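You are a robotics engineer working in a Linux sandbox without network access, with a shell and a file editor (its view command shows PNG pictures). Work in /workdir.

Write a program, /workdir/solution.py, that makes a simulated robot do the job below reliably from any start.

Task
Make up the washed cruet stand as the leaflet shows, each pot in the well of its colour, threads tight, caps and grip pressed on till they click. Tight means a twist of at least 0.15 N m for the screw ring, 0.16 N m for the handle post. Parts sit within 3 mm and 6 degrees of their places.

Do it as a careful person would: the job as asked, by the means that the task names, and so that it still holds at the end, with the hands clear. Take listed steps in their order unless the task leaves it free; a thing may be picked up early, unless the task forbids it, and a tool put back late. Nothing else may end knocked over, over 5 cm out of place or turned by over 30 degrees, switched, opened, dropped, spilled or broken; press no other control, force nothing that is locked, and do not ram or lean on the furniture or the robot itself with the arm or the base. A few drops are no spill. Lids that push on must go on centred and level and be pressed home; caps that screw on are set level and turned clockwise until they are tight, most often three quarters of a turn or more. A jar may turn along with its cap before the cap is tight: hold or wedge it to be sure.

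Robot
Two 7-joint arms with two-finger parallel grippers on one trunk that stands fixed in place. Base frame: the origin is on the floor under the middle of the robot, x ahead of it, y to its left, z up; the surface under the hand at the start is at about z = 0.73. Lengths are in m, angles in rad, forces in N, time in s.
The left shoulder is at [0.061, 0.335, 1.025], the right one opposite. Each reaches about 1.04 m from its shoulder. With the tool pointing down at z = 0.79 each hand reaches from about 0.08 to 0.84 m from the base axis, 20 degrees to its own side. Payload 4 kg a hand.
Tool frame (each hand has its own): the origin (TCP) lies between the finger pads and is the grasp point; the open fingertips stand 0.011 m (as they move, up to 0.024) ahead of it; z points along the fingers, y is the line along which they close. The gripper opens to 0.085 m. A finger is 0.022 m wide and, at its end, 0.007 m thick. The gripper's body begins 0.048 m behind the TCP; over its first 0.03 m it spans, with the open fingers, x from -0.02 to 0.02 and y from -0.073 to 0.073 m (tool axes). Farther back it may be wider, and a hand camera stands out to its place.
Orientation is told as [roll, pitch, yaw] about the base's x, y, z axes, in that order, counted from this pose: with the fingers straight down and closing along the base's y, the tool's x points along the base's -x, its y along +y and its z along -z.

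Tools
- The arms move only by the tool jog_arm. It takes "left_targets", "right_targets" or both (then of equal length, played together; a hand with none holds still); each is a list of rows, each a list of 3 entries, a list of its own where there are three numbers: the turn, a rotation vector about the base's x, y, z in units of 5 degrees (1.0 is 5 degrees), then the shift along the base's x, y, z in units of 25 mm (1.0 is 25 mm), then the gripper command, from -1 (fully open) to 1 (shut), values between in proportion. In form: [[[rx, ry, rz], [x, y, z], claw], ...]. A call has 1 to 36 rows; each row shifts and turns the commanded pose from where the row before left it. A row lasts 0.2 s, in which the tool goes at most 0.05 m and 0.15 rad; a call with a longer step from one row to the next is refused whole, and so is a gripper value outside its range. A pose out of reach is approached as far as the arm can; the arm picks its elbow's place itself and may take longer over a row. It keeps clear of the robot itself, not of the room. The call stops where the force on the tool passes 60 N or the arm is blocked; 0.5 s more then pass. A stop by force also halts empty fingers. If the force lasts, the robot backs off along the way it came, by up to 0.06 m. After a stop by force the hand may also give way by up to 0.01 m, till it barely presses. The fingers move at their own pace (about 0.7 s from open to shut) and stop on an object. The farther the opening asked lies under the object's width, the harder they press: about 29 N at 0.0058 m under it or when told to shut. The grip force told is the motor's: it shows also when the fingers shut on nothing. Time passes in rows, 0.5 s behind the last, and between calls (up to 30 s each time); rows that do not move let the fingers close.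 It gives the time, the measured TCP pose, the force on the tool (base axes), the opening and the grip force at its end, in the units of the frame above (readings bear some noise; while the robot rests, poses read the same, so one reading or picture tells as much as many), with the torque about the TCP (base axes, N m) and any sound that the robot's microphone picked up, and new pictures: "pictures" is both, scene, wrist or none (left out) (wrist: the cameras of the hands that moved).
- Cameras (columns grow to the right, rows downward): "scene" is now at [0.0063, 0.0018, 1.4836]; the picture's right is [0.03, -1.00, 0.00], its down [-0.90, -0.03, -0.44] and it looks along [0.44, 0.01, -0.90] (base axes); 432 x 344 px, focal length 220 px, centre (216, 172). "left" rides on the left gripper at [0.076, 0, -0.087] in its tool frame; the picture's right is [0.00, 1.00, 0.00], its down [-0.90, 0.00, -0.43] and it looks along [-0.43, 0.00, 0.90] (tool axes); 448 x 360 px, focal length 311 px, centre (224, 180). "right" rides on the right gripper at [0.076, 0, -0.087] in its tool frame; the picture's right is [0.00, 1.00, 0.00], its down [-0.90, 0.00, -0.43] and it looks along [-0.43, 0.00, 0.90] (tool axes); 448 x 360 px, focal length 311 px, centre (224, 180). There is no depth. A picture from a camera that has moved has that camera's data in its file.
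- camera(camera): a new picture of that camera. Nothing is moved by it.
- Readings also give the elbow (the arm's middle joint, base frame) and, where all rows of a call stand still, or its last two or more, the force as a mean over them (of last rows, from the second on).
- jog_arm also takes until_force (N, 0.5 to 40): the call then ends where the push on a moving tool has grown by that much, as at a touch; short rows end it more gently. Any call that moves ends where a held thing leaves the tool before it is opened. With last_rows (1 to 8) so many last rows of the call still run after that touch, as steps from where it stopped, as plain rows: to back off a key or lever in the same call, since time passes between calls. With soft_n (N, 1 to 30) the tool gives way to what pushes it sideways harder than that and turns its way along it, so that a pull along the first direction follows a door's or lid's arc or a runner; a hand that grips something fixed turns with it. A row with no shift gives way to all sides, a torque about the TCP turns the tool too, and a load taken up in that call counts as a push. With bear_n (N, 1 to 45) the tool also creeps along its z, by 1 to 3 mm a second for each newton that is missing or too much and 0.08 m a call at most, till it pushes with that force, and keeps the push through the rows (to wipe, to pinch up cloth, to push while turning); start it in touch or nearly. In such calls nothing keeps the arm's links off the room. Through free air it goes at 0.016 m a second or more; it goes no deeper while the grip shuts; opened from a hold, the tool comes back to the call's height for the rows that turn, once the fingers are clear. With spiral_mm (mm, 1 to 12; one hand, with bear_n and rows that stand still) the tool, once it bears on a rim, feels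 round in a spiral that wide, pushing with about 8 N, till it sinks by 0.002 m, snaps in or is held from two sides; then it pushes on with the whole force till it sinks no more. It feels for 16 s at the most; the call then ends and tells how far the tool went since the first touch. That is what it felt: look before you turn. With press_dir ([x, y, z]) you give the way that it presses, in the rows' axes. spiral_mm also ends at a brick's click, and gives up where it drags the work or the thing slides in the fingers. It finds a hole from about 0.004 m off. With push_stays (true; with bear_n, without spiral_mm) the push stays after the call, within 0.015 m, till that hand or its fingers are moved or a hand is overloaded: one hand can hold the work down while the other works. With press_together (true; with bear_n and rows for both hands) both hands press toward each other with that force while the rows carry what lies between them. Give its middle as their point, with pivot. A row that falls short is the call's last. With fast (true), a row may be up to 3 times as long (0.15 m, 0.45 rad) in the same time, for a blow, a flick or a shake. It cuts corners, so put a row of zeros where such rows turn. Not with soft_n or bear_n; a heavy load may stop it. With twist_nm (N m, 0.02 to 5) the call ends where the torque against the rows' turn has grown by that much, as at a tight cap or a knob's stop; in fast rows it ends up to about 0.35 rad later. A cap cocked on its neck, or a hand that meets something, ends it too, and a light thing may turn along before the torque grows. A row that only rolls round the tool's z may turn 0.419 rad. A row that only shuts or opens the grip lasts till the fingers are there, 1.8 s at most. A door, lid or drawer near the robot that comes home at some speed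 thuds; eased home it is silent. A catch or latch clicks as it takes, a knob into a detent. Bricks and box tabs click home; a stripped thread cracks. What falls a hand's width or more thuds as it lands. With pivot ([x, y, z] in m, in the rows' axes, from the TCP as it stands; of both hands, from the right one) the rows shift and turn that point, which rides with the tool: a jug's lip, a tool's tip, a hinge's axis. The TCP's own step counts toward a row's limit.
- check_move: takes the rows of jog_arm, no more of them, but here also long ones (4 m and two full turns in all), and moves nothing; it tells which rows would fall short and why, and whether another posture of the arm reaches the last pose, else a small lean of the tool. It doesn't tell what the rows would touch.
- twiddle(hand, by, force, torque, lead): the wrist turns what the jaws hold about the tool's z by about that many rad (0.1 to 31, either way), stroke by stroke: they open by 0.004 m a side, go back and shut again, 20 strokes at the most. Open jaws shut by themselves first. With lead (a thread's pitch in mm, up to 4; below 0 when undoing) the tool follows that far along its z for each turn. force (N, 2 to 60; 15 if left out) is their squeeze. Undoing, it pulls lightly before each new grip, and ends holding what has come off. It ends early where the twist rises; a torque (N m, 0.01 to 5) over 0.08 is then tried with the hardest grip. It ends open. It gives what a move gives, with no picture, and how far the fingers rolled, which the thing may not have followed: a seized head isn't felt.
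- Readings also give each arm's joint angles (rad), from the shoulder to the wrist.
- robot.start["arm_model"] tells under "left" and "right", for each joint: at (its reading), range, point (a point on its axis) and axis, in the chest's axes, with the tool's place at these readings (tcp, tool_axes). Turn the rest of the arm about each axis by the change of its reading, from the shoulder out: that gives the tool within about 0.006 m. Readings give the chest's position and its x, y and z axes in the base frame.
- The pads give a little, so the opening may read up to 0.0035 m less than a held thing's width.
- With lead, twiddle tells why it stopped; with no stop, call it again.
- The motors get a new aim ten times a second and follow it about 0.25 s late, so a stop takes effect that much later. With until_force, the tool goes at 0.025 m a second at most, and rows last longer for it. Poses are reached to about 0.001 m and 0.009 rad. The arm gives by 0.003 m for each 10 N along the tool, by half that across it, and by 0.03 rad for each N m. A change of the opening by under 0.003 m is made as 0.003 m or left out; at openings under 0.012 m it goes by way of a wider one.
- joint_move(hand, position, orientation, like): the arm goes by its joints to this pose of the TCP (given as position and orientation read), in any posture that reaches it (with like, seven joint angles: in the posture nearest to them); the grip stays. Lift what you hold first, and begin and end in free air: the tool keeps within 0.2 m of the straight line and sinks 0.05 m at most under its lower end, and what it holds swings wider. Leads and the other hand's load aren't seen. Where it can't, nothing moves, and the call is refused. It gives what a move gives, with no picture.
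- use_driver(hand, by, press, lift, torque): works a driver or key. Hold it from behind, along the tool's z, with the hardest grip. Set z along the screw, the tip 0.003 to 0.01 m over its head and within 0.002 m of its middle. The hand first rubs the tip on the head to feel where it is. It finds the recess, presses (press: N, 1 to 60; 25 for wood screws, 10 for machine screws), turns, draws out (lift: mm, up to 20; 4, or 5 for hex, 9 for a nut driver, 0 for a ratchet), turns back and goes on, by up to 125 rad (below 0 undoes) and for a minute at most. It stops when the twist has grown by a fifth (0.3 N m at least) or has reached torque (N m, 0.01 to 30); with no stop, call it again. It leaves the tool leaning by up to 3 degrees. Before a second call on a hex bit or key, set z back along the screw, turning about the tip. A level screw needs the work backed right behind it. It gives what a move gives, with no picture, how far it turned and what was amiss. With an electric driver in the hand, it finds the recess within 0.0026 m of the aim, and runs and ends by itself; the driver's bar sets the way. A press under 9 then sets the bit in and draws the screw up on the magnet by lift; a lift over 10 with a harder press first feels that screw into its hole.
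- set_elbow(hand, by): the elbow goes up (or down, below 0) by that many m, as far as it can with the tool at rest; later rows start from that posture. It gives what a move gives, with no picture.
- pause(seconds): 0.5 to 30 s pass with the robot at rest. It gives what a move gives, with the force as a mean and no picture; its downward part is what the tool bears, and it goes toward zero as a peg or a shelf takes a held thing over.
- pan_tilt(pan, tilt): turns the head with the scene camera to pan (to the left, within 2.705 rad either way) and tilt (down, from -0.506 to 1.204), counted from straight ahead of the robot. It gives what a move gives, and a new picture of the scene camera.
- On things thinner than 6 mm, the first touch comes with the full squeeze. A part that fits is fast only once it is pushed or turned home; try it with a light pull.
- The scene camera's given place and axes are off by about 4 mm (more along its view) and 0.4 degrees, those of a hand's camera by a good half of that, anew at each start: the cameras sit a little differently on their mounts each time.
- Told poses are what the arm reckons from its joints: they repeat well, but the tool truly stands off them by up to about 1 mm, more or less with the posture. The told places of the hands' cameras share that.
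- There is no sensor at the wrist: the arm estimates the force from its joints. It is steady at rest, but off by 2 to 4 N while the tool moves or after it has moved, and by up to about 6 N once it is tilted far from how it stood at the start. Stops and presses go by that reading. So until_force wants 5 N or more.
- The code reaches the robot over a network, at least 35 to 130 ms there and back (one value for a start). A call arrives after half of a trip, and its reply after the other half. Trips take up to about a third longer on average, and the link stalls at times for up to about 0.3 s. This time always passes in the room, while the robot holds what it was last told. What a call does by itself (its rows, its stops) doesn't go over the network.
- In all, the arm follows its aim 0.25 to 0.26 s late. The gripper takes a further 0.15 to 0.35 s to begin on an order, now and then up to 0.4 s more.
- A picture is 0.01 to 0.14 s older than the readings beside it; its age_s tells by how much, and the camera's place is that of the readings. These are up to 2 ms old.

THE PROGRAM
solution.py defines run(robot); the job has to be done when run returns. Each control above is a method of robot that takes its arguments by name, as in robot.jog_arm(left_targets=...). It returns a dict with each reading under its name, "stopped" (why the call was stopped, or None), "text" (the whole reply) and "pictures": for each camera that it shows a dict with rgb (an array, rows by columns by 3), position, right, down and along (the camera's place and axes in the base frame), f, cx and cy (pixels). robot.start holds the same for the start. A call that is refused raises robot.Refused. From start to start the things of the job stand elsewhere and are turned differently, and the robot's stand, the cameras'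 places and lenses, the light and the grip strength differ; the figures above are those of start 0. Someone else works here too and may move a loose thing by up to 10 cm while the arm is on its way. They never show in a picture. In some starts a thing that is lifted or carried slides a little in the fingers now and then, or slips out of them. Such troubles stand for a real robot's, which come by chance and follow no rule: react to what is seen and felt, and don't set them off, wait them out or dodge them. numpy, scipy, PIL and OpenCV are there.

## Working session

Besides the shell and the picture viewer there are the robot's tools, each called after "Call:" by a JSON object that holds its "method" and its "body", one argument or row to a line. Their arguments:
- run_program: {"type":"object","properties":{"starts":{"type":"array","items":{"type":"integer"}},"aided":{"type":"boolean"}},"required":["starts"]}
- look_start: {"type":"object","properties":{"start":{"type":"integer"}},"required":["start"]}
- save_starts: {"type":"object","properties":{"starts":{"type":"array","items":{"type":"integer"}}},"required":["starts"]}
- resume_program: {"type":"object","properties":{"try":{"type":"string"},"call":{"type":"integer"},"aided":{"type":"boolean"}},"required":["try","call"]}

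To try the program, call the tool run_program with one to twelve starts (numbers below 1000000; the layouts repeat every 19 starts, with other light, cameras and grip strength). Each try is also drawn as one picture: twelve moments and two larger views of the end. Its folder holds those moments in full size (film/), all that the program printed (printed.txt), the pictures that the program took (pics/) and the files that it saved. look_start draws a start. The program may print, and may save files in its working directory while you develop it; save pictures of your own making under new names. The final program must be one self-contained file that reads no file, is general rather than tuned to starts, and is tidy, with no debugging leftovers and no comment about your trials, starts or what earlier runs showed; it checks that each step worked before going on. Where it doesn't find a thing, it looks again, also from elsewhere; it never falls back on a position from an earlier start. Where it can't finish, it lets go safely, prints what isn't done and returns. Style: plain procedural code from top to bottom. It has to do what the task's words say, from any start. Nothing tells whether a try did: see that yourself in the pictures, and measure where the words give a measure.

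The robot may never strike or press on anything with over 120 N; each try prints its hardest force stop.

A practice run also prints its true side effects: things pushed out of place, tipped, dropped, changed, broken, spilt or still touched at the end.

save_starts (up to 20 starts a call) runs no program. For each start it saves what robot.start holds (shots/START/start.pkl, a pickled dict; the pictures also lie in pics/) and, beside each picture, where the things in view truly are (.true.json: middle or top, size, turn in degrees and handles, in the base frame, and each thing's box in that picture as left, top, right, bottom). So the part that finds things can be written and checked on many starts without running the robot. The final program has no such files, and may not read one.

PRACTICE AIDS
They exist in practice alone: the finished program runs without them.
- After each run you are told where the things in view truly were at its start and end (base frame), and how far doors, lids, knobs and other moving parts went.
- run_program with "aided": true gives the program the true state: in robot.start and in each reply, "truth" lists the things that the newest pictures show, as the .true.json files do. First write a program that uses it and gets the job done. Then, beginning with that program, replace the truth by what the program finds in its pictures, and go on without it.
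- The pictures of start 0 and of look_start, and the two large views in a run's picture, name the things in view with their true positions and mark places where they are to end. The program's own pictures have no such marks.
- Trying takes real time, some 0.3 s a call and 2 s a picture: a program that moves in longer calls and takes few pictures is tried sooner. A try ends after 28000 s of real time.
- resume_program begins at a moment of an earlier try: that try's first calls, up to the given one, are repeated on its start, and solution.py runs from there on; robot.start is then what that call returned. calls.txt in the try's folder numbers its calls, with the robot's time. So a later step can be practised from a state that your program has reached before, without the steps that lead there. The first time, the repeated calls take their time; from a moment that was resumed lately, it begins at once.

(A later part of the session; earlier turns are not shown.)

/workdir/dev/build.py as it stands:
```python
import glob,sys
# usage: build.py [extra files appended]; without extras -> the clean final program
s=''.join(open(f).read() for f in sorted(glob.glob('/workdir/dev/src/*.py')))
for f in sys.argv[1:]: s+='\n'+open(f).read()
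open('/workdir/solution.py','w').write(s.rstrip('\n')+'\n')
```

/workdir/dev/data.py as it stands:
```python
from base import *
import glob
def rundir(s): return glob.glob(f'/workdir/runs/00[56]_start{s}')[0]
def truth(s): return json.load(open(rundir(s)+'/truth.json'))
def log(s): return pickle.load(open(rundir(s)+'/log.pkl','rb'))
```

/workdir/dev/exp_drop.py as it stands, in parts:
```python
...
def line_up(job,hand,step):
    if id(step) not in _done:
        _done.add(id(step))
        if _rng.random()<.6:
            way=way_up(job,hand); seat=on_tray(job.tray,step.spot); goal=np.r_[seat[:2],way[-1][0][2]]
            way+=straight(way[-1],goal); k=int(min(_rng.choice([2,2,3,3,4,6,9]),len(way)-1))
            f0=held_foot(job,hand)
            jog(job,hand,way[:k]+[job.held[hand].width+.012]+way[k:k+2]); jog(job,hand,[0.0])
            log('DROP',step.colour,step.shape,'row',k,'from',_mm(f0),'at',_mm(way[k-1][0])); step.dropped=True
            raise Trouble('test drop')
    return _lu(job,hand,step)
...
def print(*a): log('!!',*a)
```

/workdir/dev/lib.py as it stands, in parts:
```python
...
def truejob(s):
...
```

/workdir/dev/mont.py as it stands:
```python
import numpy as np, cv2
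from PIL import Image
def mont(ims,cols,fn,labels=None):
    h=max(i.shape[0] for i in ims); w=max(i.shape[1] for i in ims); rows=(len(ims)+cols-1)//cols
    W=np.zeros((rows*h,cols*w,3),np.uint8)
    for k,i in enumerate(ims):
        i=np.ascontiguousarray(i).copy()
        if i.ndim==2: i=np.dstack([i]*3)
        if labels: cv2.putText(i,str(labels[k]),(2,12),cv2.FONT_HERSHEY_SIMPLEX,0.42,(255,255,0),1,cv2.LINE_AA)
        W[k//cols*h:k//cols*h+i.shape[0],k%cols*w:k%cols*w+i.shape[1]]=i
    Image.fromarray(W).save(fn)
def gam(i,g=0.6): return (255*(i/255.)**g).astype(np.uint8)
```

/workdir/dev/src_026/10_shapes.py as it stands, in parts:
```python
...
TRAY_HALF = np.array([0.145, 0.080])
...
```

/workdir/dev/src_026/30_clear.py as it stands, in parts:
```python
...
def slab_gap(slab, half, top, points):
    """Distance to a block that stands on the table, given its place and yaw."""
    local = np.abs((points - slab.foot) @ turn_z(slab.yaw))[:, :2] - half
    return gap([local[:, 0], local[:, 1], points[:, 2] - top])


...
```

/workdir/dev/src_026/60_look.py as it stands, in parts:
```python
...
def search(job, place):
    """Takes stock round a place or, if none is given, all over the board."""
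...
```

```bash
cd /workdir && cat > dev/slips.py <<'E'
from lib import *
import glob,re,sys
for f in sorted(g for a in sys.argv[1:] for g in glob.glob(f'runs/{a}*/out.txt')):
    job=truejob(int(f.split('start')[1].split('/')[0])%19); cur=''
    for l in open(f):
        if l.startswith('STEP'): cur=' '.join(l.split()[1:-1])
        m=re.search(r's (\w+) +\w* ([lr]) n(\d+) p\[([^]]*)\]',l)
        if m and 'held thing left' in l:
            p=np.array(m[4].split(),float); row=re.search(r'row (\d+)',l)
            print(f[5:-8],cur,m[1],'row',row and row[1],'/',m[3],'z %.2f'%p[2],'tray gap %.2f'%slab_gap(job.tray,TRAY_HALF,2,p[None])[0])
E
python3 dev/slips.py 019 02[0-467]; grep -c . /dev/null; grep -h -E "RESULT|DROP" runs/025*/out.txt | grep -B1 "False" | grep DROP | cut -c1-120
```

```text
019_start10 black ring lift_off row 1 / 1 z 0.87 tray gap -0.04
019_start10 black ring lift_off row 1 / 1 z 0.87 tray gap -0.04
019_start10 black ring lift_off row 1 / 1 z 0.87 tray gap -0.04
019_start10 black ring lift_off row 1 / 1 z 0.86 tray gap -0.04
019_start10 black ring lift_off row 1 / 1 z 0.86 tray gap -0.04
019_start10 black ring lift_off row 1 / 1 z 0.86 tray gap -0.04
019_start2 green cruet line_up row 6 / 19 z 0.99 tray gap 0.31
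019_start2 red chilli pot line_up row 5 / 19 z 0.95 tray gap 0.29
019_start2 black ring lift_off row 1 / 1 z 0.87 tray gap -0.04
019_start2 black ring lift_off row 1 / 1 z 0.87 tray gap -0.04
019_start2 black ring lift_off row 1 / 1 z 0.87 tray gap -0.04
019_start2 black ring lift_off row 1 / 1 z 0.87 tray gap -0.04
019_start2 black ring lift_off row 1 / 1 z 0.87 tray gap -0.04
019_start2 black ring lift_off row 1 / 1 z 0.87 tray gap -0.04
019_start8 black ring lift_off row 1 / 1 z 0.87 tray gap -0.04
019_start8 black ring lift_off row 1 / 1 z 0.87 tray gap -0.04
019_start8 black ring lift_off row 1 / 1 z 0.87 tray gap -0.04
019_start8 black ring lift_off row 1 / 1 z 0.87 tray gap -0.04
019_start8 black ring lift_off row 1 / 1 z 0.87 tray gap -0.04
020_start49 black ring lift_off row 1 / 1 z 0.86 tray gap -0.04
020_start49 black ring lift_off row 1 / 1 z 0.86 tray gap -0.04
020_start49 black ring lift_off row 1 / 1 z 0.86 tray gap -0.04
020_start49 black ring lift_off row 1 / 1 z 0.86 tray gap -0.04
020_start49 black ring lift_off row 1 / 1 z 0.86 tray gap -0.04
020_start49 black ring lift_off row 1 / 1 z 0.86 tray gap -0.04
020_start56 black ring lift_off row 1 / 1 z 0.87 tray gap -0.04
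020_start56 black ring lift_off row 1 / 1 z 0.87 tray gap -0.04
020_start56 black ring lift_off row 1 / 1 z 0.87 tray gap -0.04
020_start56 black ring lift_off row 1 / 1 z 0.87 tray gap -0.04
020_start56 black ring lift_off row 1 / 1 z 0.87 tray gap -0.04
020_start56 black ring lift_off row 1 / 1 z 0.87 tray gap -0.04
021_start57 black ring lift_off row 1 / 1 z 0.87 tray gap -0.04
021_start57 black ring lift_off row 1 / 1 z 0.87 tray gap -0.04
021_start57 black ring lift_off row 1 / 1 z 0.87 tray gap -0.04
021_start57 black ring lift_off row 1 / 1 z 0.87 tray gap -0.04
021_start57 black ring lift_off row 1 / 1 z 0.87 tray gap -0.04
021_start57 black ring lift_off row 1 / 1 z 0.87 tray gap -0.04
021_start58 black ring lift_off row 1 / 1 z 0.86 tray gap -0.04
021_start58 black ring lift_off row 1 / 1 z 0.86 tray gap -0.04
021_start58 black ring lift_off row 1 / 1 z 0.86 tray gap -0.04
021_start58 black ring lift_off row 1 / 1 z 0.86 tray gap -0.04
021_start58 black ring lift_off row 1 / 1 z 0.86 tray gap -0.04
021_start61 black ring lift_off row 1 / 1 z 0.86 tray gap -0.04
021_start61 black ring lift_off row 1 / 1 z 0.86 tray gap -0.04
021_start61 black ring lift_off row 1 / 1 z 0.86 tray gap -0.04
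021_start61 black ring lift_off row 1 / 1 z 0.86 tray gap -0.04
021_start68 black ring lift_off row 1 / 1 z 0.86 tray gap -0.04
021_start68 black ring lift_off row 1 / 1 z 0.86 tray gap -0.04
021_start68 black ring lift_off row 1 / 1 z 0.86 tray gap -0.04
021_start68 black ring lift_off row 1 / 1 z 0.86 tray gap -0.04
021_start68 black ring lift_off row 1 / 1 z 0.86 tray gap -0.04
021_start68 black ring lift_off row 1 / 1 z 0.86 tray gap -0.04
022_start60 black ring lift_off row 1 / 1 z 0.87 tray gap -0.04
022_start60 black ring lift_off row 1 / 1 z 0.87 tray gap -0.04
022_start60 black ring lift_off row 1 / 1 z 0.86 tray gap -0.04
022_start60 black ring wind row 2 / 2 z 0.85 tray gap -0.04
022_start62 black ring lift_off row 1 / 1 z 0.86 tray gap -0.04
022_start62 black ring lift_off row 1 / 1 z 0.87 tray gap -0.04
022_start62 black ring lift_off row 1 / 1 z 0.87 tray gap -0.04
022_start62 black ring lift_off row 1 / 1 z 0.86 tray gap -0.04
022_start62 black ring lift_off row 1 / 1 z 0.87 tray gap -0.04
022_start62 black ring lift_off row 1 / 1 z 0.87 tray gap -0.04
022_start63 black ring lift_off row 1 / 1 z 0.87 tray gap -0.04
022_start63 black ring lift_off row 1 / 1 z 0.87 tray gap -0.04
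022_start63 black ring lift_off row 1 / 1 z 0.87 tray gap -0.04
022_start63 black ring lift_off row 1 / 1 z 0.86 tray gap -0.04
022_start63 black ring lift_off row 1 / 1 z 0.86 tray gap -0.04
022_start63 black ring lift_off row 1 / 1 z 0.86 tray gap -0.04
022_start66 black ring lift_off row 1 / 1 z 0.88 tray gap -0.04
022_start66 black ring lift_off row 1 / 1 z 0.88 tray gap -0.04
022_start66 black ring lift_off row 1 / 1 z 0.88 tray gap -0.04
022_start66 black ring lift_off row 1 / 1 z 0.87 tray gap -0.04
022_start66 black ring lift_off row 1 / 1 z 0.87 tray gap -0.04
022_start66 black ring lift_off row 1 / 1 z 0.87 tray gap -0.04
022_start70 black ring lift_off row 1 / 1 z 0.87 tray gap -0.04
022_start70 black ring lift_off row 1 / 1 z 0.87 tray gap -0.04
022_start70 black ring lift_off row 1 / 1 z 0.87 tray gap -0.04
022_start70 black ring lift_off row 1 / 1 z 0.87 tray gap -0.04
022_start70 black ring lift_off row 1 / 1 z 0.87 tray gap -0.04
022_start71 black ring lift_off row 1 / 1 z 0.87 tray gap -0.04
022_start71 black ring lift_off row 1 / 1 z 0.87 tray gap -0.04
022_start71 black ring lift_off row 1 / 1 z 0.87 tray gap -0.04
022_start71 black ring lift_off row 1 / 1 z 0.87 tray gap -0.04
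022_start71 black ring lift_off row 1 / 1 z 0.87 tray gap -0.04
022_start74 yellow toothpick pot line_up row 4 / 36 z 0.93 tray gap 0.30
022_start74 black ring lift_off row 1 / 1 z 0.87 tray gap -0.04
022_start74 black ring lift_off row 1 / 1 z 0.86 tray gap -0.04
022_start74 black ring lift_off row 1 / 1 z 0.86 tray gap -0.04
022_start74 black ring lift_off row 1 / 1 z 0.86 tray gap -0.04
022_start74 black ring lift_off row 1 / 1 z 0.86 tray gap -0.04
022_start74 black ring lift_off row 1 / 1 z 0.86 tray gap -0.04
023_start66 black ring lift_off row 1 / 1 z 0.87 tray gap -0.03
023_start8 black ring lift_off row 1 / 1 z 0.87 tray gap -0.04
023_start8 black ring lift_off row 1 / 1 z 0.87 tray gap -0.04
024_start79 black ring lift_off row 1 / 1 z 0.87 tray gap -0.04
024_start79 black ring lift_off row 1 / 1 z 0.87 tray gap -0.04
024_start79 black ring lift_off row 1 / 1 z 0.87 tray gap -0.04
024_start79 black ring lift_off row 1 / 1 z 0.87 tray gap -0.04
024_start83 black ring lift_off row 1 / 1 z 0.86 tray gap -0.04
024_start83 black ring lift_off row 1 / 1 z 0.86 tray gap -0.04
024_start85 black ring lift_off row 1 / 1 z 0.88 tray gap -0.04
024_start85 black ring lift_off row 1 / 1 z 0.88 tray gap -0.04
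024_start85 black ring lift_off row 1 / 1 z 0.87 tray gap -0.04
024_start85 black ring lift_off row 1 / 1 z 0.87 tray gap -0.04
024_start85 black ring lift_off row 1 / 1 z 0.87 tray gap -0.04
024_start88 yellow toothpick pot line_up row 6 / 16 z 0.98 tray gap 0.22
024_start90 black ring lift_off row 1 / 1 z 0.87 tray gap -0.04
024_start90 black ring lift_off row 1 / 1 z 0.87 tray gap -0.04
024_start90 black ring lift_off row 1 / 1 z 0.87 tray gap -0.04
024_start90 black ring lift_off row 1 / 1 z 0.87 tray gap -0.04
024_start90 black ring lift_off row 1 / 1 z 0.87 tray gap -0.04
024_start90 black ring lift_off row 1 / 1 z 0.87 tray gap -0.04
024_start92 red chilli pot line_up row 4 / 15 z 0.93 tray gap 0.13
024_start92 red chilli pot line_up row 6 / 15 z 0.97 tray gap 0.11
024_start92 steel pourer line_up row 10 / 14 z 0.96 tray gap 0.07
024_start92 black ring lift_off row 1 / 1 z 0.86 tray gap -0.04
024_start92 black ring lift_off row 1 / 1 z 0.86 tray gap -0.04
024_start92 black ring lift_off row 1 / 1 z 0.87 tray gap -0.04
024_start92 black ring lift_off row 1 / 1 z 0.87 tray gap -0.04
024_start92 black ring lift_off row 1 / 1 z 0.87 tray gap -0.04
024_start92 black ring lift_off row 1 / 1 z 0.87 tray gap -0.04
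024_start92 black ring lift_off row 1 / 1 z 0.87 tray gap -0.04
024_start92 black ring lift_off row 1 / 1 z 0.87 tray gap -0.04
024_start93 black ring lift_off row 1 / 1 z 0.87 tray gap -0.04
024_start93 black ring lift_off row 1 / 1 z 0.87 tray gap -0.04
024_start93 black ring lift_off row 1 / 1 z 0.87 tray gap -0.04
024_start93 black ring lift_off row 1 / 1 z 0.86 tray gap -0.04
024_start93 black ring lift_off row 1 / 1 z 0.87 tray gap -0.04
026_start114 black ring lift_off row 1 / 1 z 0.87 tray gap -0.04
026_start114 black ring lift_off row 1 / 1 z 0.87 tray gap -0.04
026_start114 black ring lift_off row 1 / 1 z 0.87 tray gap -0.04
026_start114 black ring lift_off row 1 / 1 z 0.87 tray gap -0.04
026_start115 black ring lift_off row 1 / 1 z 0.86 tray gap -0.04
026_start115 black ring lift_off row 1 / 1 z 0.86 tray gap -0.04
026_start115 black ring lift_off row 1 / 1 z 0.86 tray gap -0.04
026_start116 steel pourer line_up row 10 / 14 z 0.96 tray gap 0.10
026_start116 black ring lift_off row 1 / 1 z 0.87 tray gap -0.04
026_start116 black ring lift_off row 1 / 1 z 0.87 tray gap -0.04
026_start116 black ring lift_off row 1 / 1 z 0.87 tray gap -0.04
026_start117 black ring lift_off row 1 / 1 z 0.87 tray gap -0.04
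026_start117 black ring lift_off row 1 / 1 z 0.87 tray gap -0.04
026_start117 black ring lift_off row 1 / 1 z 0.87 tray gap -0.04
026_start117 black ring lift_off row 1 / 1 z 0.87 tray gap -0.04
026_start118 black ring lift_off row 1 / 1 z 0.86 tray gap -0.04
026_start118 black ring lift_off row 1 / 1 z 0.86 tray gap -0.04
026_start118 black ring lift_off row 1 / 1 z 0.86 tray gap -0.04
026_start118 black ring lift_off row 1 / 1 z 0.86 tray gap -0.04
026_start119 black ring lift_off row 1 / 1 z 0.86 tray gap -0.04
026_start119 black ring lift_off row 1 / 1 z 0.87 tray gap -0.04
026_start119 black ring lift_off row 1 / 1 z 0.87 tray gap -0.04
026_start120 black ring lift_off row 1 / 1 z 0.87 tray gap -0.04
026_start120 black ring lift_off row 1 / 1 z 0.87 tray gap -0.04
026_start120 black ring lift_off row 1 / 1 z 0.87 tray gap -0.04
026_start121 red chilli pot line_up row 5 / 18 z 0.94 tray gap 0.25
026_start121 black ring lift_off row 1 / 1 z 0.87 tray gap -0.04
026_start121 black ring lift_off row 1 / 1 z 0.87 tray gap -0.04
026_start121 black ring lift_off row 1 / 1 z 0.86 tray gap -0.04
026_start122 black ring lift_off row 1 / 1 z 0.87 tray gap -0.04
026_start123 black ring lift_off row 1 / 1 z 0.87 tray gap -0.04
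027_start124 white shaker line_up row 5 / 14 z 0.94 tray gap 0.05
027_start124 black ring lift_off row 1 / 1 z 0.87 tray gap -0.04
027_start124 black ring lift_off row 1 / 1 z 0.87 tray gap -0.04
027_start125 steel pourer put_down row 9 / 14 z 0.96 tray gap 0.13
027_start125 black ring lift_off row 1 / 1 z 0.86 tray gap -0.04
027_start126 black ring lift_off row 1 / 1 z 0.87 tray gap -0.04
027_start126 black ring lift_off row 1 / 1 z 0.87 tray gap -0.04
027_start126 black ring lift_off row 1 / 1 z 0.87 tray gap -0.04
027_start126 black ring lift_off row 1 / 1 z 0.87 tray gap -0.04
027_start127 black ring lift_off row 1 / 1 z 0.87 tray gap -0.04
027_start127 black ring lift_off row 1 / 1 z 0.87 tray gap -0.04
027_start128 black ring lift_off row 1 / 1 z 0.87 tray gap -0.04
027_start128 black ring lift_off row 1 / 1 z 0.87 tray gap -0.04
027_start128 black ring lift_off row 1 / 1 z 0.87 tray gap -0.04
027_start128 black ring lift_off row 1 / 1 z 0.87 tray gap -0.04
027_start129 brown cruet line_up row 4 / 10 z 0.95 tray gap 0.07
027_start129 black ring lift_off row 1 / 1 z 0.88 tray gap -0.04
027_start129 black ring lift_off row 1 / 1 z 0.88 tray gap -0.04
027_start129 black ring lift_off row 1 / 1 z 0.88 tray gap -0.04
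027_start129 black ring lift_off row 1 / 1 z 0.88 tray gap -0.04
027_start129 yellow cap put_down row 6 / 9 z 0.97 tray gap 0.17
027_start130 black ring lift_off row 1 / 1 z 0.86 tray gap -0.04
027_start130 black ring lift_off row 1 / 1 z 0.86 tray gap -0.04
027_start130 black ring lift_off row 1 / 1 z 0.87 tray gap -0.03
027_start130 black ring lift_off row 1 / 1 z 0.87 tray gap -0.03
027_start130 black ring lift_off row 1 / 1 z 0.87 tray gap -0.04
027_start131 black ring lift_off row 1 / 1 z 0.87 tray gap -0.04
027_start131 yellow cap line_up row 12 / 17 z 0.98 tray gap 0.07
027_start132 green cruet line_up row 6 / 16 z 0.99 tray gap 0.14
027_start132 black ring lift_off row 1 / 1 z 0.87 tray gap -0.04
027_start132 black ring lift_off row 1 / 1 z 0.87 tray gap -0.04
027_start132 black ring lift_off row 1 / 1 z 0.87 tray gap -0.04
027_start132 black ring lift_off row 1 / 1 z 0.87 tray gap -0.04
027_start132 red dust cap put_down row None / 0 z 1.00 tray gap 0.18
0
DROP steel pourer row 3 from [377.3 441.7 739.9] at [377.5 441.8 884.6]
DROP yellow cap row 3 from [652.5 -467.8 739.1] at [652.5 -467.8 891.9]
DROP steel sifter row 9 from [409.5 201.8 737.2] at [445.0 48.8 955.9]
DROP yellow cap row 3 from [342.8 -512.5 738.1] at [342.6 -512.8 892.1]
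DROP steel liner row 2 from [236.7 221.6 737.9] at [236.6 221.7 877.0]
DROP steel pourer row 2 from [476.4 -285.0 738.1] at [476.2 -284.5 846.2]
DROP blue shaker row 3 from [301.1 -309.3 736.2] at [300.8 -309.5 903.8]
DROP brown grip row 6 from [334.5 -98.5 736.6] at [370.0 -81.7 962.5]
```

```bash
cd /workdir; sed -i "s/if m and 'held thing left' in l:/if m and 'held thing left' in l and m[1]!='lift_off':/" dev/slips.py; sed -i 's/if _rng.random()<.6:/if _rng.random()<(.6 if step.shape in END_MARKS else .3):/; s/_rng.choice(\[2,2,3,3,4,6,9\])/_rng.choice([2,3,3,4,4,5,6,8])/' dev/exp_drop.py; python3 dev/build.py dev/dbg.py dev/exp_drop.py
```

```text
(no output)
```

Call:
{"method": "run_program", "body": {
  "starts": [133,135,139,143,145,149],
  "aided": true
}}

```text
start 133: the program ran to its end; ended at 2144 s after 715 calls; force stops 0; side effects: none; picture: runs/031_start133/film.png
truly, at the start (base frame, m): cruet tray middle [0.47, -0.01, 0.755], turned -90.0 degrees; brown cruet middle [0.326, 0.097, 0.783], turned -77.0 degrees; pourer middle [0.51, 0.257, 0.754], turned -16.0 degrees; green cruet middle [0.368, 0.298, 0.783], turned -173.0 degrees; white shaker middle [0.667, -0.353, 0.75], turned 86.0 degrees; sifter middle [0.347, -0.209, 0.745], turned -110.0 degrees; blue shaker middle [0.301, -0.309, 0.771], turned -134.0 degrees; sifter middle [0.632, -0.412, 0.742], turned -39.0 degrees; red chilli pot middle [0.514, 0.44, 0.76], turned 0.0 degrees; steel liner middle [0.539, 0.197, 0.764], turned 94.0 degrees; red lid middle [0.349, 0.461, 0.749], turned -16.0 degrees; yellow toothpick pot middle [0.366, -0.312, 0.768], turned -85.0 degrees; dust cap middle [0.598, 0.395, 0.757], turned 85.0 degrees; dust cap middle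 [0.283, 0.398, 0.757], turned -118.0 degrees; screw ring middle [0.283, -0.231, 0.748], turned 131.0 degrees; screw ring middle [0.474, -0.444, 0.748], turned 18.0 degrees
truly, at the end (base frame, m): cruet tray middle [0.47, -0.011, 0.755], turned -91.0 degrees; brown cruet middle [0.512, 0.074, 0.801], turned -77.0 degrees; green cruet middle [0.509, -0.097, 0.801], turned -173.0 degrees; white shaker middle [0.432, 0.098, 0.789], turned 161.0 degrees; blue shaker middle [0.431, 0.029, 0.789], turned -96.0 degrees; red chilli pot middle [0.429, -0.115, 0.778], turned 0.0 degrees; steel liner middle [0.429, -0.115, 0.787], turned 97.0 degrees; red lid middle [0.429, -0.114, 0.82], turned -45.0 degrees; yellow toothpick pot middle [0.429, -0.041, 0.786], turned -115.0 degrees; dust cap middle [0.512, 0.074, 0.855], turned -127.0 degrees; dust cap middle [0.509, -0.097, 0.855], turned -145.0 degrees; screw ring middle [0.432, 0.098, 0.823], turned 179.0 degrees; screw ring middle [0.431, 0.029, 0.823], turned 101.0 degrees; yellow cap middle [0.429, -0.041, 0.814], turned 107.0 degrees; handle post middle [0.51, -0.011, 0.83], turned -91.0 degrees; wooden grip middle [0.51, -0.011, 0.91], turned -149.0 degrees

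start 135: the program ran to its end; ended at 4308 s after 1424 calls; force stops 0; side effects: cruet pourer0 on the floor; picture: runs/031_start135/film.png
truly, at the start (base frame, m): cruet tray middle [0.479, -0.069, 0.755], turned -95.0 degrees; brown cruet middle [0.578, 0.203, 0.783], turned -14.0 degrees; pourer middle [0.569, 0.134, 0.754], turned 143.0 degrees; green cruet middle [0.47, 0.397, 0.783], turned -85.0 degrees; pourer middle [0.482, 0.34, 0.754], turned -78.0 degrees; white shaker middle [0.5, -0.444, 0.771], turned -113.0 degrees; sifter middle [0.386, -0.516, 0.745], turned -34.0 degrees; blue shaker middle [0.602, -0.467, 0.771], turned -19.0 degrees; sifter middle [0.622, -0.287, 0.745], turned -4.0 degrees; red chilli pot middle [0.569, 0.356, 0.76], turned -84.0 degrees; steel liner middle [0.317, 0.388, 0.764], turned 74.0 degrees; red lid middle [0.351, 0.289, 0.752], turned 143.0 degrees; yellow toothpick pot middle [0.612, -0.112, 0.768], turned 36.0 degrees; dust cap middle [0.519, 0.132, 0.757], turned -174.0 degrees; dust cap middle [0.293, 0.138, 0.757], turned 105.0 degrees; screw ring middle [0.327, -0.123, 0.748], turned -131.0 degrees
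truly, at the end (base frame, m): cruet tray middle [0.48, -0.069, 0.755], turned -95.0 degrees; brown cruet middle [0.527, 0.012, 0.801], turned -14.0 degrees; green cruet middle [0.511, -0.157, 0.801], turned -95.0 degrees; white shaker middle [0.45, 0.043, 0.789], turned -162.0 degrees; sifter middle [0.449, 0.043, 0.822], turned 25.0 degrees; blue shaker middle [0.373, 0.184, 0.771], turned -151.0 degrees; sifter middle [0.564, -0.178, 0.749], turned 2.0 degrees; red chilli pot middle [0.431, -0.169, 0.778], turned -40.0 degrees; red lid middle [0.431, -0.168, 0.82], turned 143.0 degrees; yellow toothpick pot middle [0.437, -0.096, 0.786], turned 36.0 degrees; dust cap middle [0.511, -0.157, 0.855], turned -174.0 degrees; dust cap middle [0.293, 0.138, 0.757], turned 105.0 degrees; screw ring middle [0.327, -0.123, 0.748], turned -134.0 degrees; screw ring middle [0.45, 0.043, 0.823], turned 91.0 degrees; yellow cap middle [0.437, -0.096, 0.814], turned 162.0 degrees; handle post middle [0.52, -0.072, 0.83], turned -90.0 degrees
FAILED blue shaker #117
FAILED steel pourer #950
FAILED brown grip #1267

start 139: the program ran to its end; ended at 1726 s after 581 calls; force stops 0; side effects: none; picture: runs/031_start139/film.png
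truly, at the start (base frame, m): cruet tray middle [0.47, 0.04, 0.755], turned -90.0 degrees; brown cruet middle [0.416, 0.486, 0.783], turned -169.0 degrees; pourer middle [0.453, 0.387, 0.754], turned 120.0 degrees; green cruet middle [0.692, 0.389, 0.753], turned 87.0 degrees; pourer middle [0.589, 0.091, 0.754], turned -149.0 degrees; white shaker middle [0.615, -0.139, 0.771], turned 81.0 degrees; sifter middle [0.483, -0.426, 0.742], turned -174.0 degrees; blue shaker middle [0.623, -0.226, 0.771], turned 176.0 degrees; sifter middle [0.534, -0.406, 0.745], turned 121.0 degrees; red chilli pot middle [0.562, 0.498, 0.76], turned -173.0 degrees; steel liner middle [0.351, 0.322, 0.764], turned -40.0 degrees; red lid middle [0.415, 0.255, 0.752], turned -2.0 degrees; yellow toothpick pot middle [0.596, -0.016, 0.768], turned -2.0 degrees; dust cap middle [0.309, 0.089, 0.757], turned -149.0 degrees; dust cap middle [0.286, 0.281, 0.757], turned 107.0 degrees; screw ring middle [0.53, -0.259, 0.748], turned 111.0 degrees
truly, at the end (base frame, m): cruet tray middle [0.471, 0.041, 0.755], turned -91.0 degrees; brown cruet middle [0.512, 0.126, 0.801], turned -72.0 degrees; green cruet middle [0.509, -0.045, 0.801], turned 8.0 degrees; white shaker middle [0.432, 0.151, 0.789], turned 168.0 degrees; sifter middle [0.432, 0.151, 0.822], turned -92.0 degrees; blue shaker middle [0.431, 0.081, 0.789], turned -91.0 degrees; sifter middle [0.432, 0.08, 0.822], turned -176.0 degrees; red chilli pot middle [0.43, -0.062, 0.778], turned -173.0 degrees; red lid middle [0.429, -0.062, 0.82], turned -4.0 degrees; dust cap middle [0.512, 0.126, 0.855], turned -151.0 degrees; dust cap middle [0.509, -0.045, 0.855], turned 108.0 degrees; screw ring middle [0.431, 0.081, 0.823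], turned 162.0 degrees; screw ring middle [0.432, 0.151, 0.823], turned 83.0 degrees; yellow cap middle [0.431, 0.011, 0.814], turned 55.0 degrees; handle post middle [0.511, 0.041, 0.83], turned -91.0 degrees; wooden grip middle [0.511, 0.041, 0.91], turned -71.0 degrees

start 143: the program ran to its end; ended at 1736 s after 600 calls; force stops 0; side effects: cruet grip on the floor; picture: runs/031_start143/film.png
truly, at the start (base frame, m): cruet tray middle [0.52, -0.01, 0.755], turned -90.0 degrees; brown cruet middle [0.435, 0.193, 0.783], turned -144.0 degrees; pourer middle [0.671, 0.372, 0.754], turned 96.0 degrees; green cruet middle [0.637, 0.233, 0.783], turned -87.0 degrees; pourer middle [0.483, 0.311, 0.754], turned -70.0 degrees; white shaker middle [0.439, -0.201, 0.771], turned -84.0 degrees; sifter middle [0.372, -0.081, 0.745], turned -140.0 degrees; blue shaker middle [0.343, -0.15, 0.771], turned -26.0 degrees; sifter middle [0.526, -0.419, 0.745], turned -50.0 degrees; red chilli pot middle [0.563, 0.393, 0.76], turned 141.0 degrees; steel liner middle [0.379, 0.119, 0.764], turned 78.0 degrees; red lid middle [0.438, 0.398, 0.752], turned -70.0 degrees; yellow toothpick pot middle [0.469, -0.459, 0.768], turned -112.0 degrees; dust cap middle [0.365, 0.239, 0.757], turned 88.0 degrees; dust cap middle [0.535, 0.212, 0.757], turned 77.0 degrees; screw ring middle [0.385, -0.421, 0.748], turned -81.0 degrees
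truly, at the end (base frame, m): cruet tray middle [0.52, -0.01, 0.755], turned -91.0 degrees; brown cruet middle [0.561, 0.074, 0.801], turned -144.0 degrees; green cruet middle [0.559, -0.095, 0.801], turned -87.0 degrees; white shaker middle [0.481, 0.1, 0.789], turned -15.0 degrees; blue shaker middle [0.48, 0.03, 0.789], turned 18.0 degrees; red chilli pot middle [0.479, -0.114, 0.778], turned 171.0 degrees; red lid middle [0.478, -0.114, 0.82], turned -70.0 degrees; yellow toothpick pot middle [0.478, -0.04, 0.786], turned -103.0 degrees; dust cap middle [0.561, 0.074, 0.855], turned 90.0 degrees; dust cap middle [0.559, -0.095, 0.855], turned 78.0 degrees; screw ring middle [0.481, 0.1, 0.823], turned -23.0 degrees; screw ring middle [0.48, 0.03, 0.823], turned 85.0 degrees; yellow cap middle [0.478, -0.04, 0.814], turned -162.0 degrees; handle post middle [0.56, -0.01, 0.83], turned -84.0 degrees; wooden grip middle [0.252, -0.289, 0.016], turned -77.0 degrees
FAILED brown grip #406

start 145: the program ran to its end; ended at 1592 s after 568 calls; force stops 0; side effects: none; picture: runs/031_start145/film.png
truly, at the start (base frame, m): cruet tray middle [0.47, -0.01, 0.755], turned -90.0 degrees; brown cruet middle [0.603, -0.009, 0.783], turned 113.0 degrees; pourer middle [0.338, 0.276, 0.754], turned 134.0 degrees; green cruet middle [0.407, 0.284, 0.783], turned -88.0 degrees; pourer middle [0.544, 0.194, 0.754], turned -16.0 degrees; white shaker middle [0.377, -0.323, 0.771], turned 34.0 degrees; sifter middle [0.323, -0.389, 0.745], turned 149.0 degrees; blue shaker middle [0.608, -0.16, 0.771], turned -37.0 degrees; sifter middle [0.498, -0.214, 0.745], turned -112.0 degrees; red chilli pot middle [0.552, 0.438, 0.76], turned -25.0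 degrees; steel liner middle [0.408, 0.463, 0.761], turned 146.0 degrees; red lid middle [0.32, 0.376, 0.752], turned -113.0 degrees; yellow toothpick pot middle [0.584, -0.397, 0.768], turned -73.0 degrees; dust cap middle [0.486, 0.289, 0.757], turned 179.0 degrees; dust cap middle [0.299, -0.038, 0.757], turned 158.0 degrees; screw ring middle [0.458, -0.442, 0.748], turned 159.0 degrees
truly, at the end (base frame, m): cruet tray middle [0.472, -0.01, 0.755], turned -91.0 degrees; brown cruet middle [0.512, 0.075, 0.801], turned 42.0 degrees; green cruet middle [0.511, -0.096, 0.801], turned -82.0 degrees; white shaker middle [0.434, 0.099, 0.789], turned 132.0 degrees; blue shaker middle [0.433, 0.029, 0.789], turned 28.0 degrees; sifter middle [0.433, 0.03, 0.822], turned -47.0 degrees; red chilli pot middle [0.431, -0.114, 0.778], turned -7.0 degrees; steel liner middle [0.431, -0.114, 0.787], turned 115.0 degrees; red lid middle [0.431, -0.113, 0.82], turned -114.0 degrees; yellow toothpick pot middle [0.432, -0.039, 0.786], turned -70.0 degrees; dust cap middle [0.512, 0.075, 0.855], turned 175.0 degrees; dust cap middle [0.511, -0.096, 0.855], turned 158.0 degrees; screw ring middle [0.434, 0.099, 0.823], turned -130.0 degrees; screw ring middle [0.433, 0.029, 0.823], turned -42.0 degrees; yellow cap middle [0.432, -0.039, 0.814], turned -154.0 degrees; handle post middle [0.512, -0.011, 0.83], turned -87.0 degrees

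start 149: the program ran to its end; ended at 1830 s after 622 calls; force stops 0; side effects: none; picture: runs/031_start149/film.png
truly, at the start (base frame, m): cruet tray middle [0.57, 0.14, 0.755], turned -90.0 degrees; brown cruet middle [0.698, 0.188, 0.783], turned 50.0 degrees; green cruet middle [0.533, 0.506, 0.783], turned 174.0 degrees; pourer middle [0.377, 0.335, 0.754], turned 169.0 degrees; white shaker middle [0.689, 0.05, 0.771], turned 165.0 degrees; sifter middle [0.554, -0.263, 0.745], turned 37.0 degrees; blue shaker middle [0.394, -0.192, 0.771], turned 115.0 degrees; sifter middle [0.486, -0.292, 0.745], turned -54.0 degrees; red chilli pot middle [0.57, 0.418, 0.76], turned -150.0 degrees; steel liner middle [0.412, 0.245, 0.764], turned -85.0 degrees; red lid middle [0.488, 0.59, 0.752], turned 3.0 degrees; yellow toothpick pot middle [0.713, -0.021, 0.768], turned 33.0 degrees; dust cap middle [0.381, 0.549, 0.757], turned 51.0 degrees; dust cap middle [0.543, 0.584, 0.757], turned 176.0 degrees; screw ring middle [0.641, -0.258, 0.748], turned 13.0 degrees; screw ring middle [0.547, -0.324, 0.747], turned -180.0 degrees
truly, at the end (base frame, m): cruet tray middle [0.571, 0.141, 0.755], turned -90.0 degrees; brown cruet middle [0.611, 0.225, 0.801], turned 49.0 degrees; green cruet middle [0.611, 0.055, 0.801], turned 158.0 degrees; white shaker middle [0.532, 0.249, 0.789], turned -120.0 degrees; blue shaker middle [0.531, 0.18, 0.789], turned -144.0 degrees; red chilli pot middle [0.531, 0.037, 0.778], turned -140.0 degrees; red lid middle [0.531, 0.037, 0.82], turned 14.0 degrees; yellow toothpick pot middle [0.531, 0.111, 0.786], turned 49.0 degrees; dust cap middle [0.611, 0.055, 0.855], turned 51.0 degrees; dust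 cap middle [0.611, 0.225, 0.855], turned 176.0 degrees; screw ring middle [0.531, 0.18, 0.823], turned 105.0 degrees; screw ring middle [0.532, 0.249, 0.823], turned -152.0 degrees; yellow cap middle [0.531, 0.111, 0.814], turned -116.0 degrees; handle post middle [0.611, 0.14, 0.83], turned -107.0 degrees; wooden grip middle [0.611, 0.14, 0.91], turned -148.0 degrees
```

```bash
cd /workdir; ls; ls tries 2>/dev/null | tail -20; wc -l dev/src/*
```

```text
__pycache__
dev
pics
runs
shots
solution.py
start0
view
   96 dev/src/10_shapes.py
  136 dev/src/20_arm.py
  110 dev/src/30_clear.py
  179 dev/src/40_motion.py
  233 dev/src/50_edges.py
  104 dev/src/55_find.py
  310 dev/src/57_parts.py
  172 dev/src/60_look.py
  195 dev/src/70_plan.py
  395 dev/src/80_work.py
 1930 total
```

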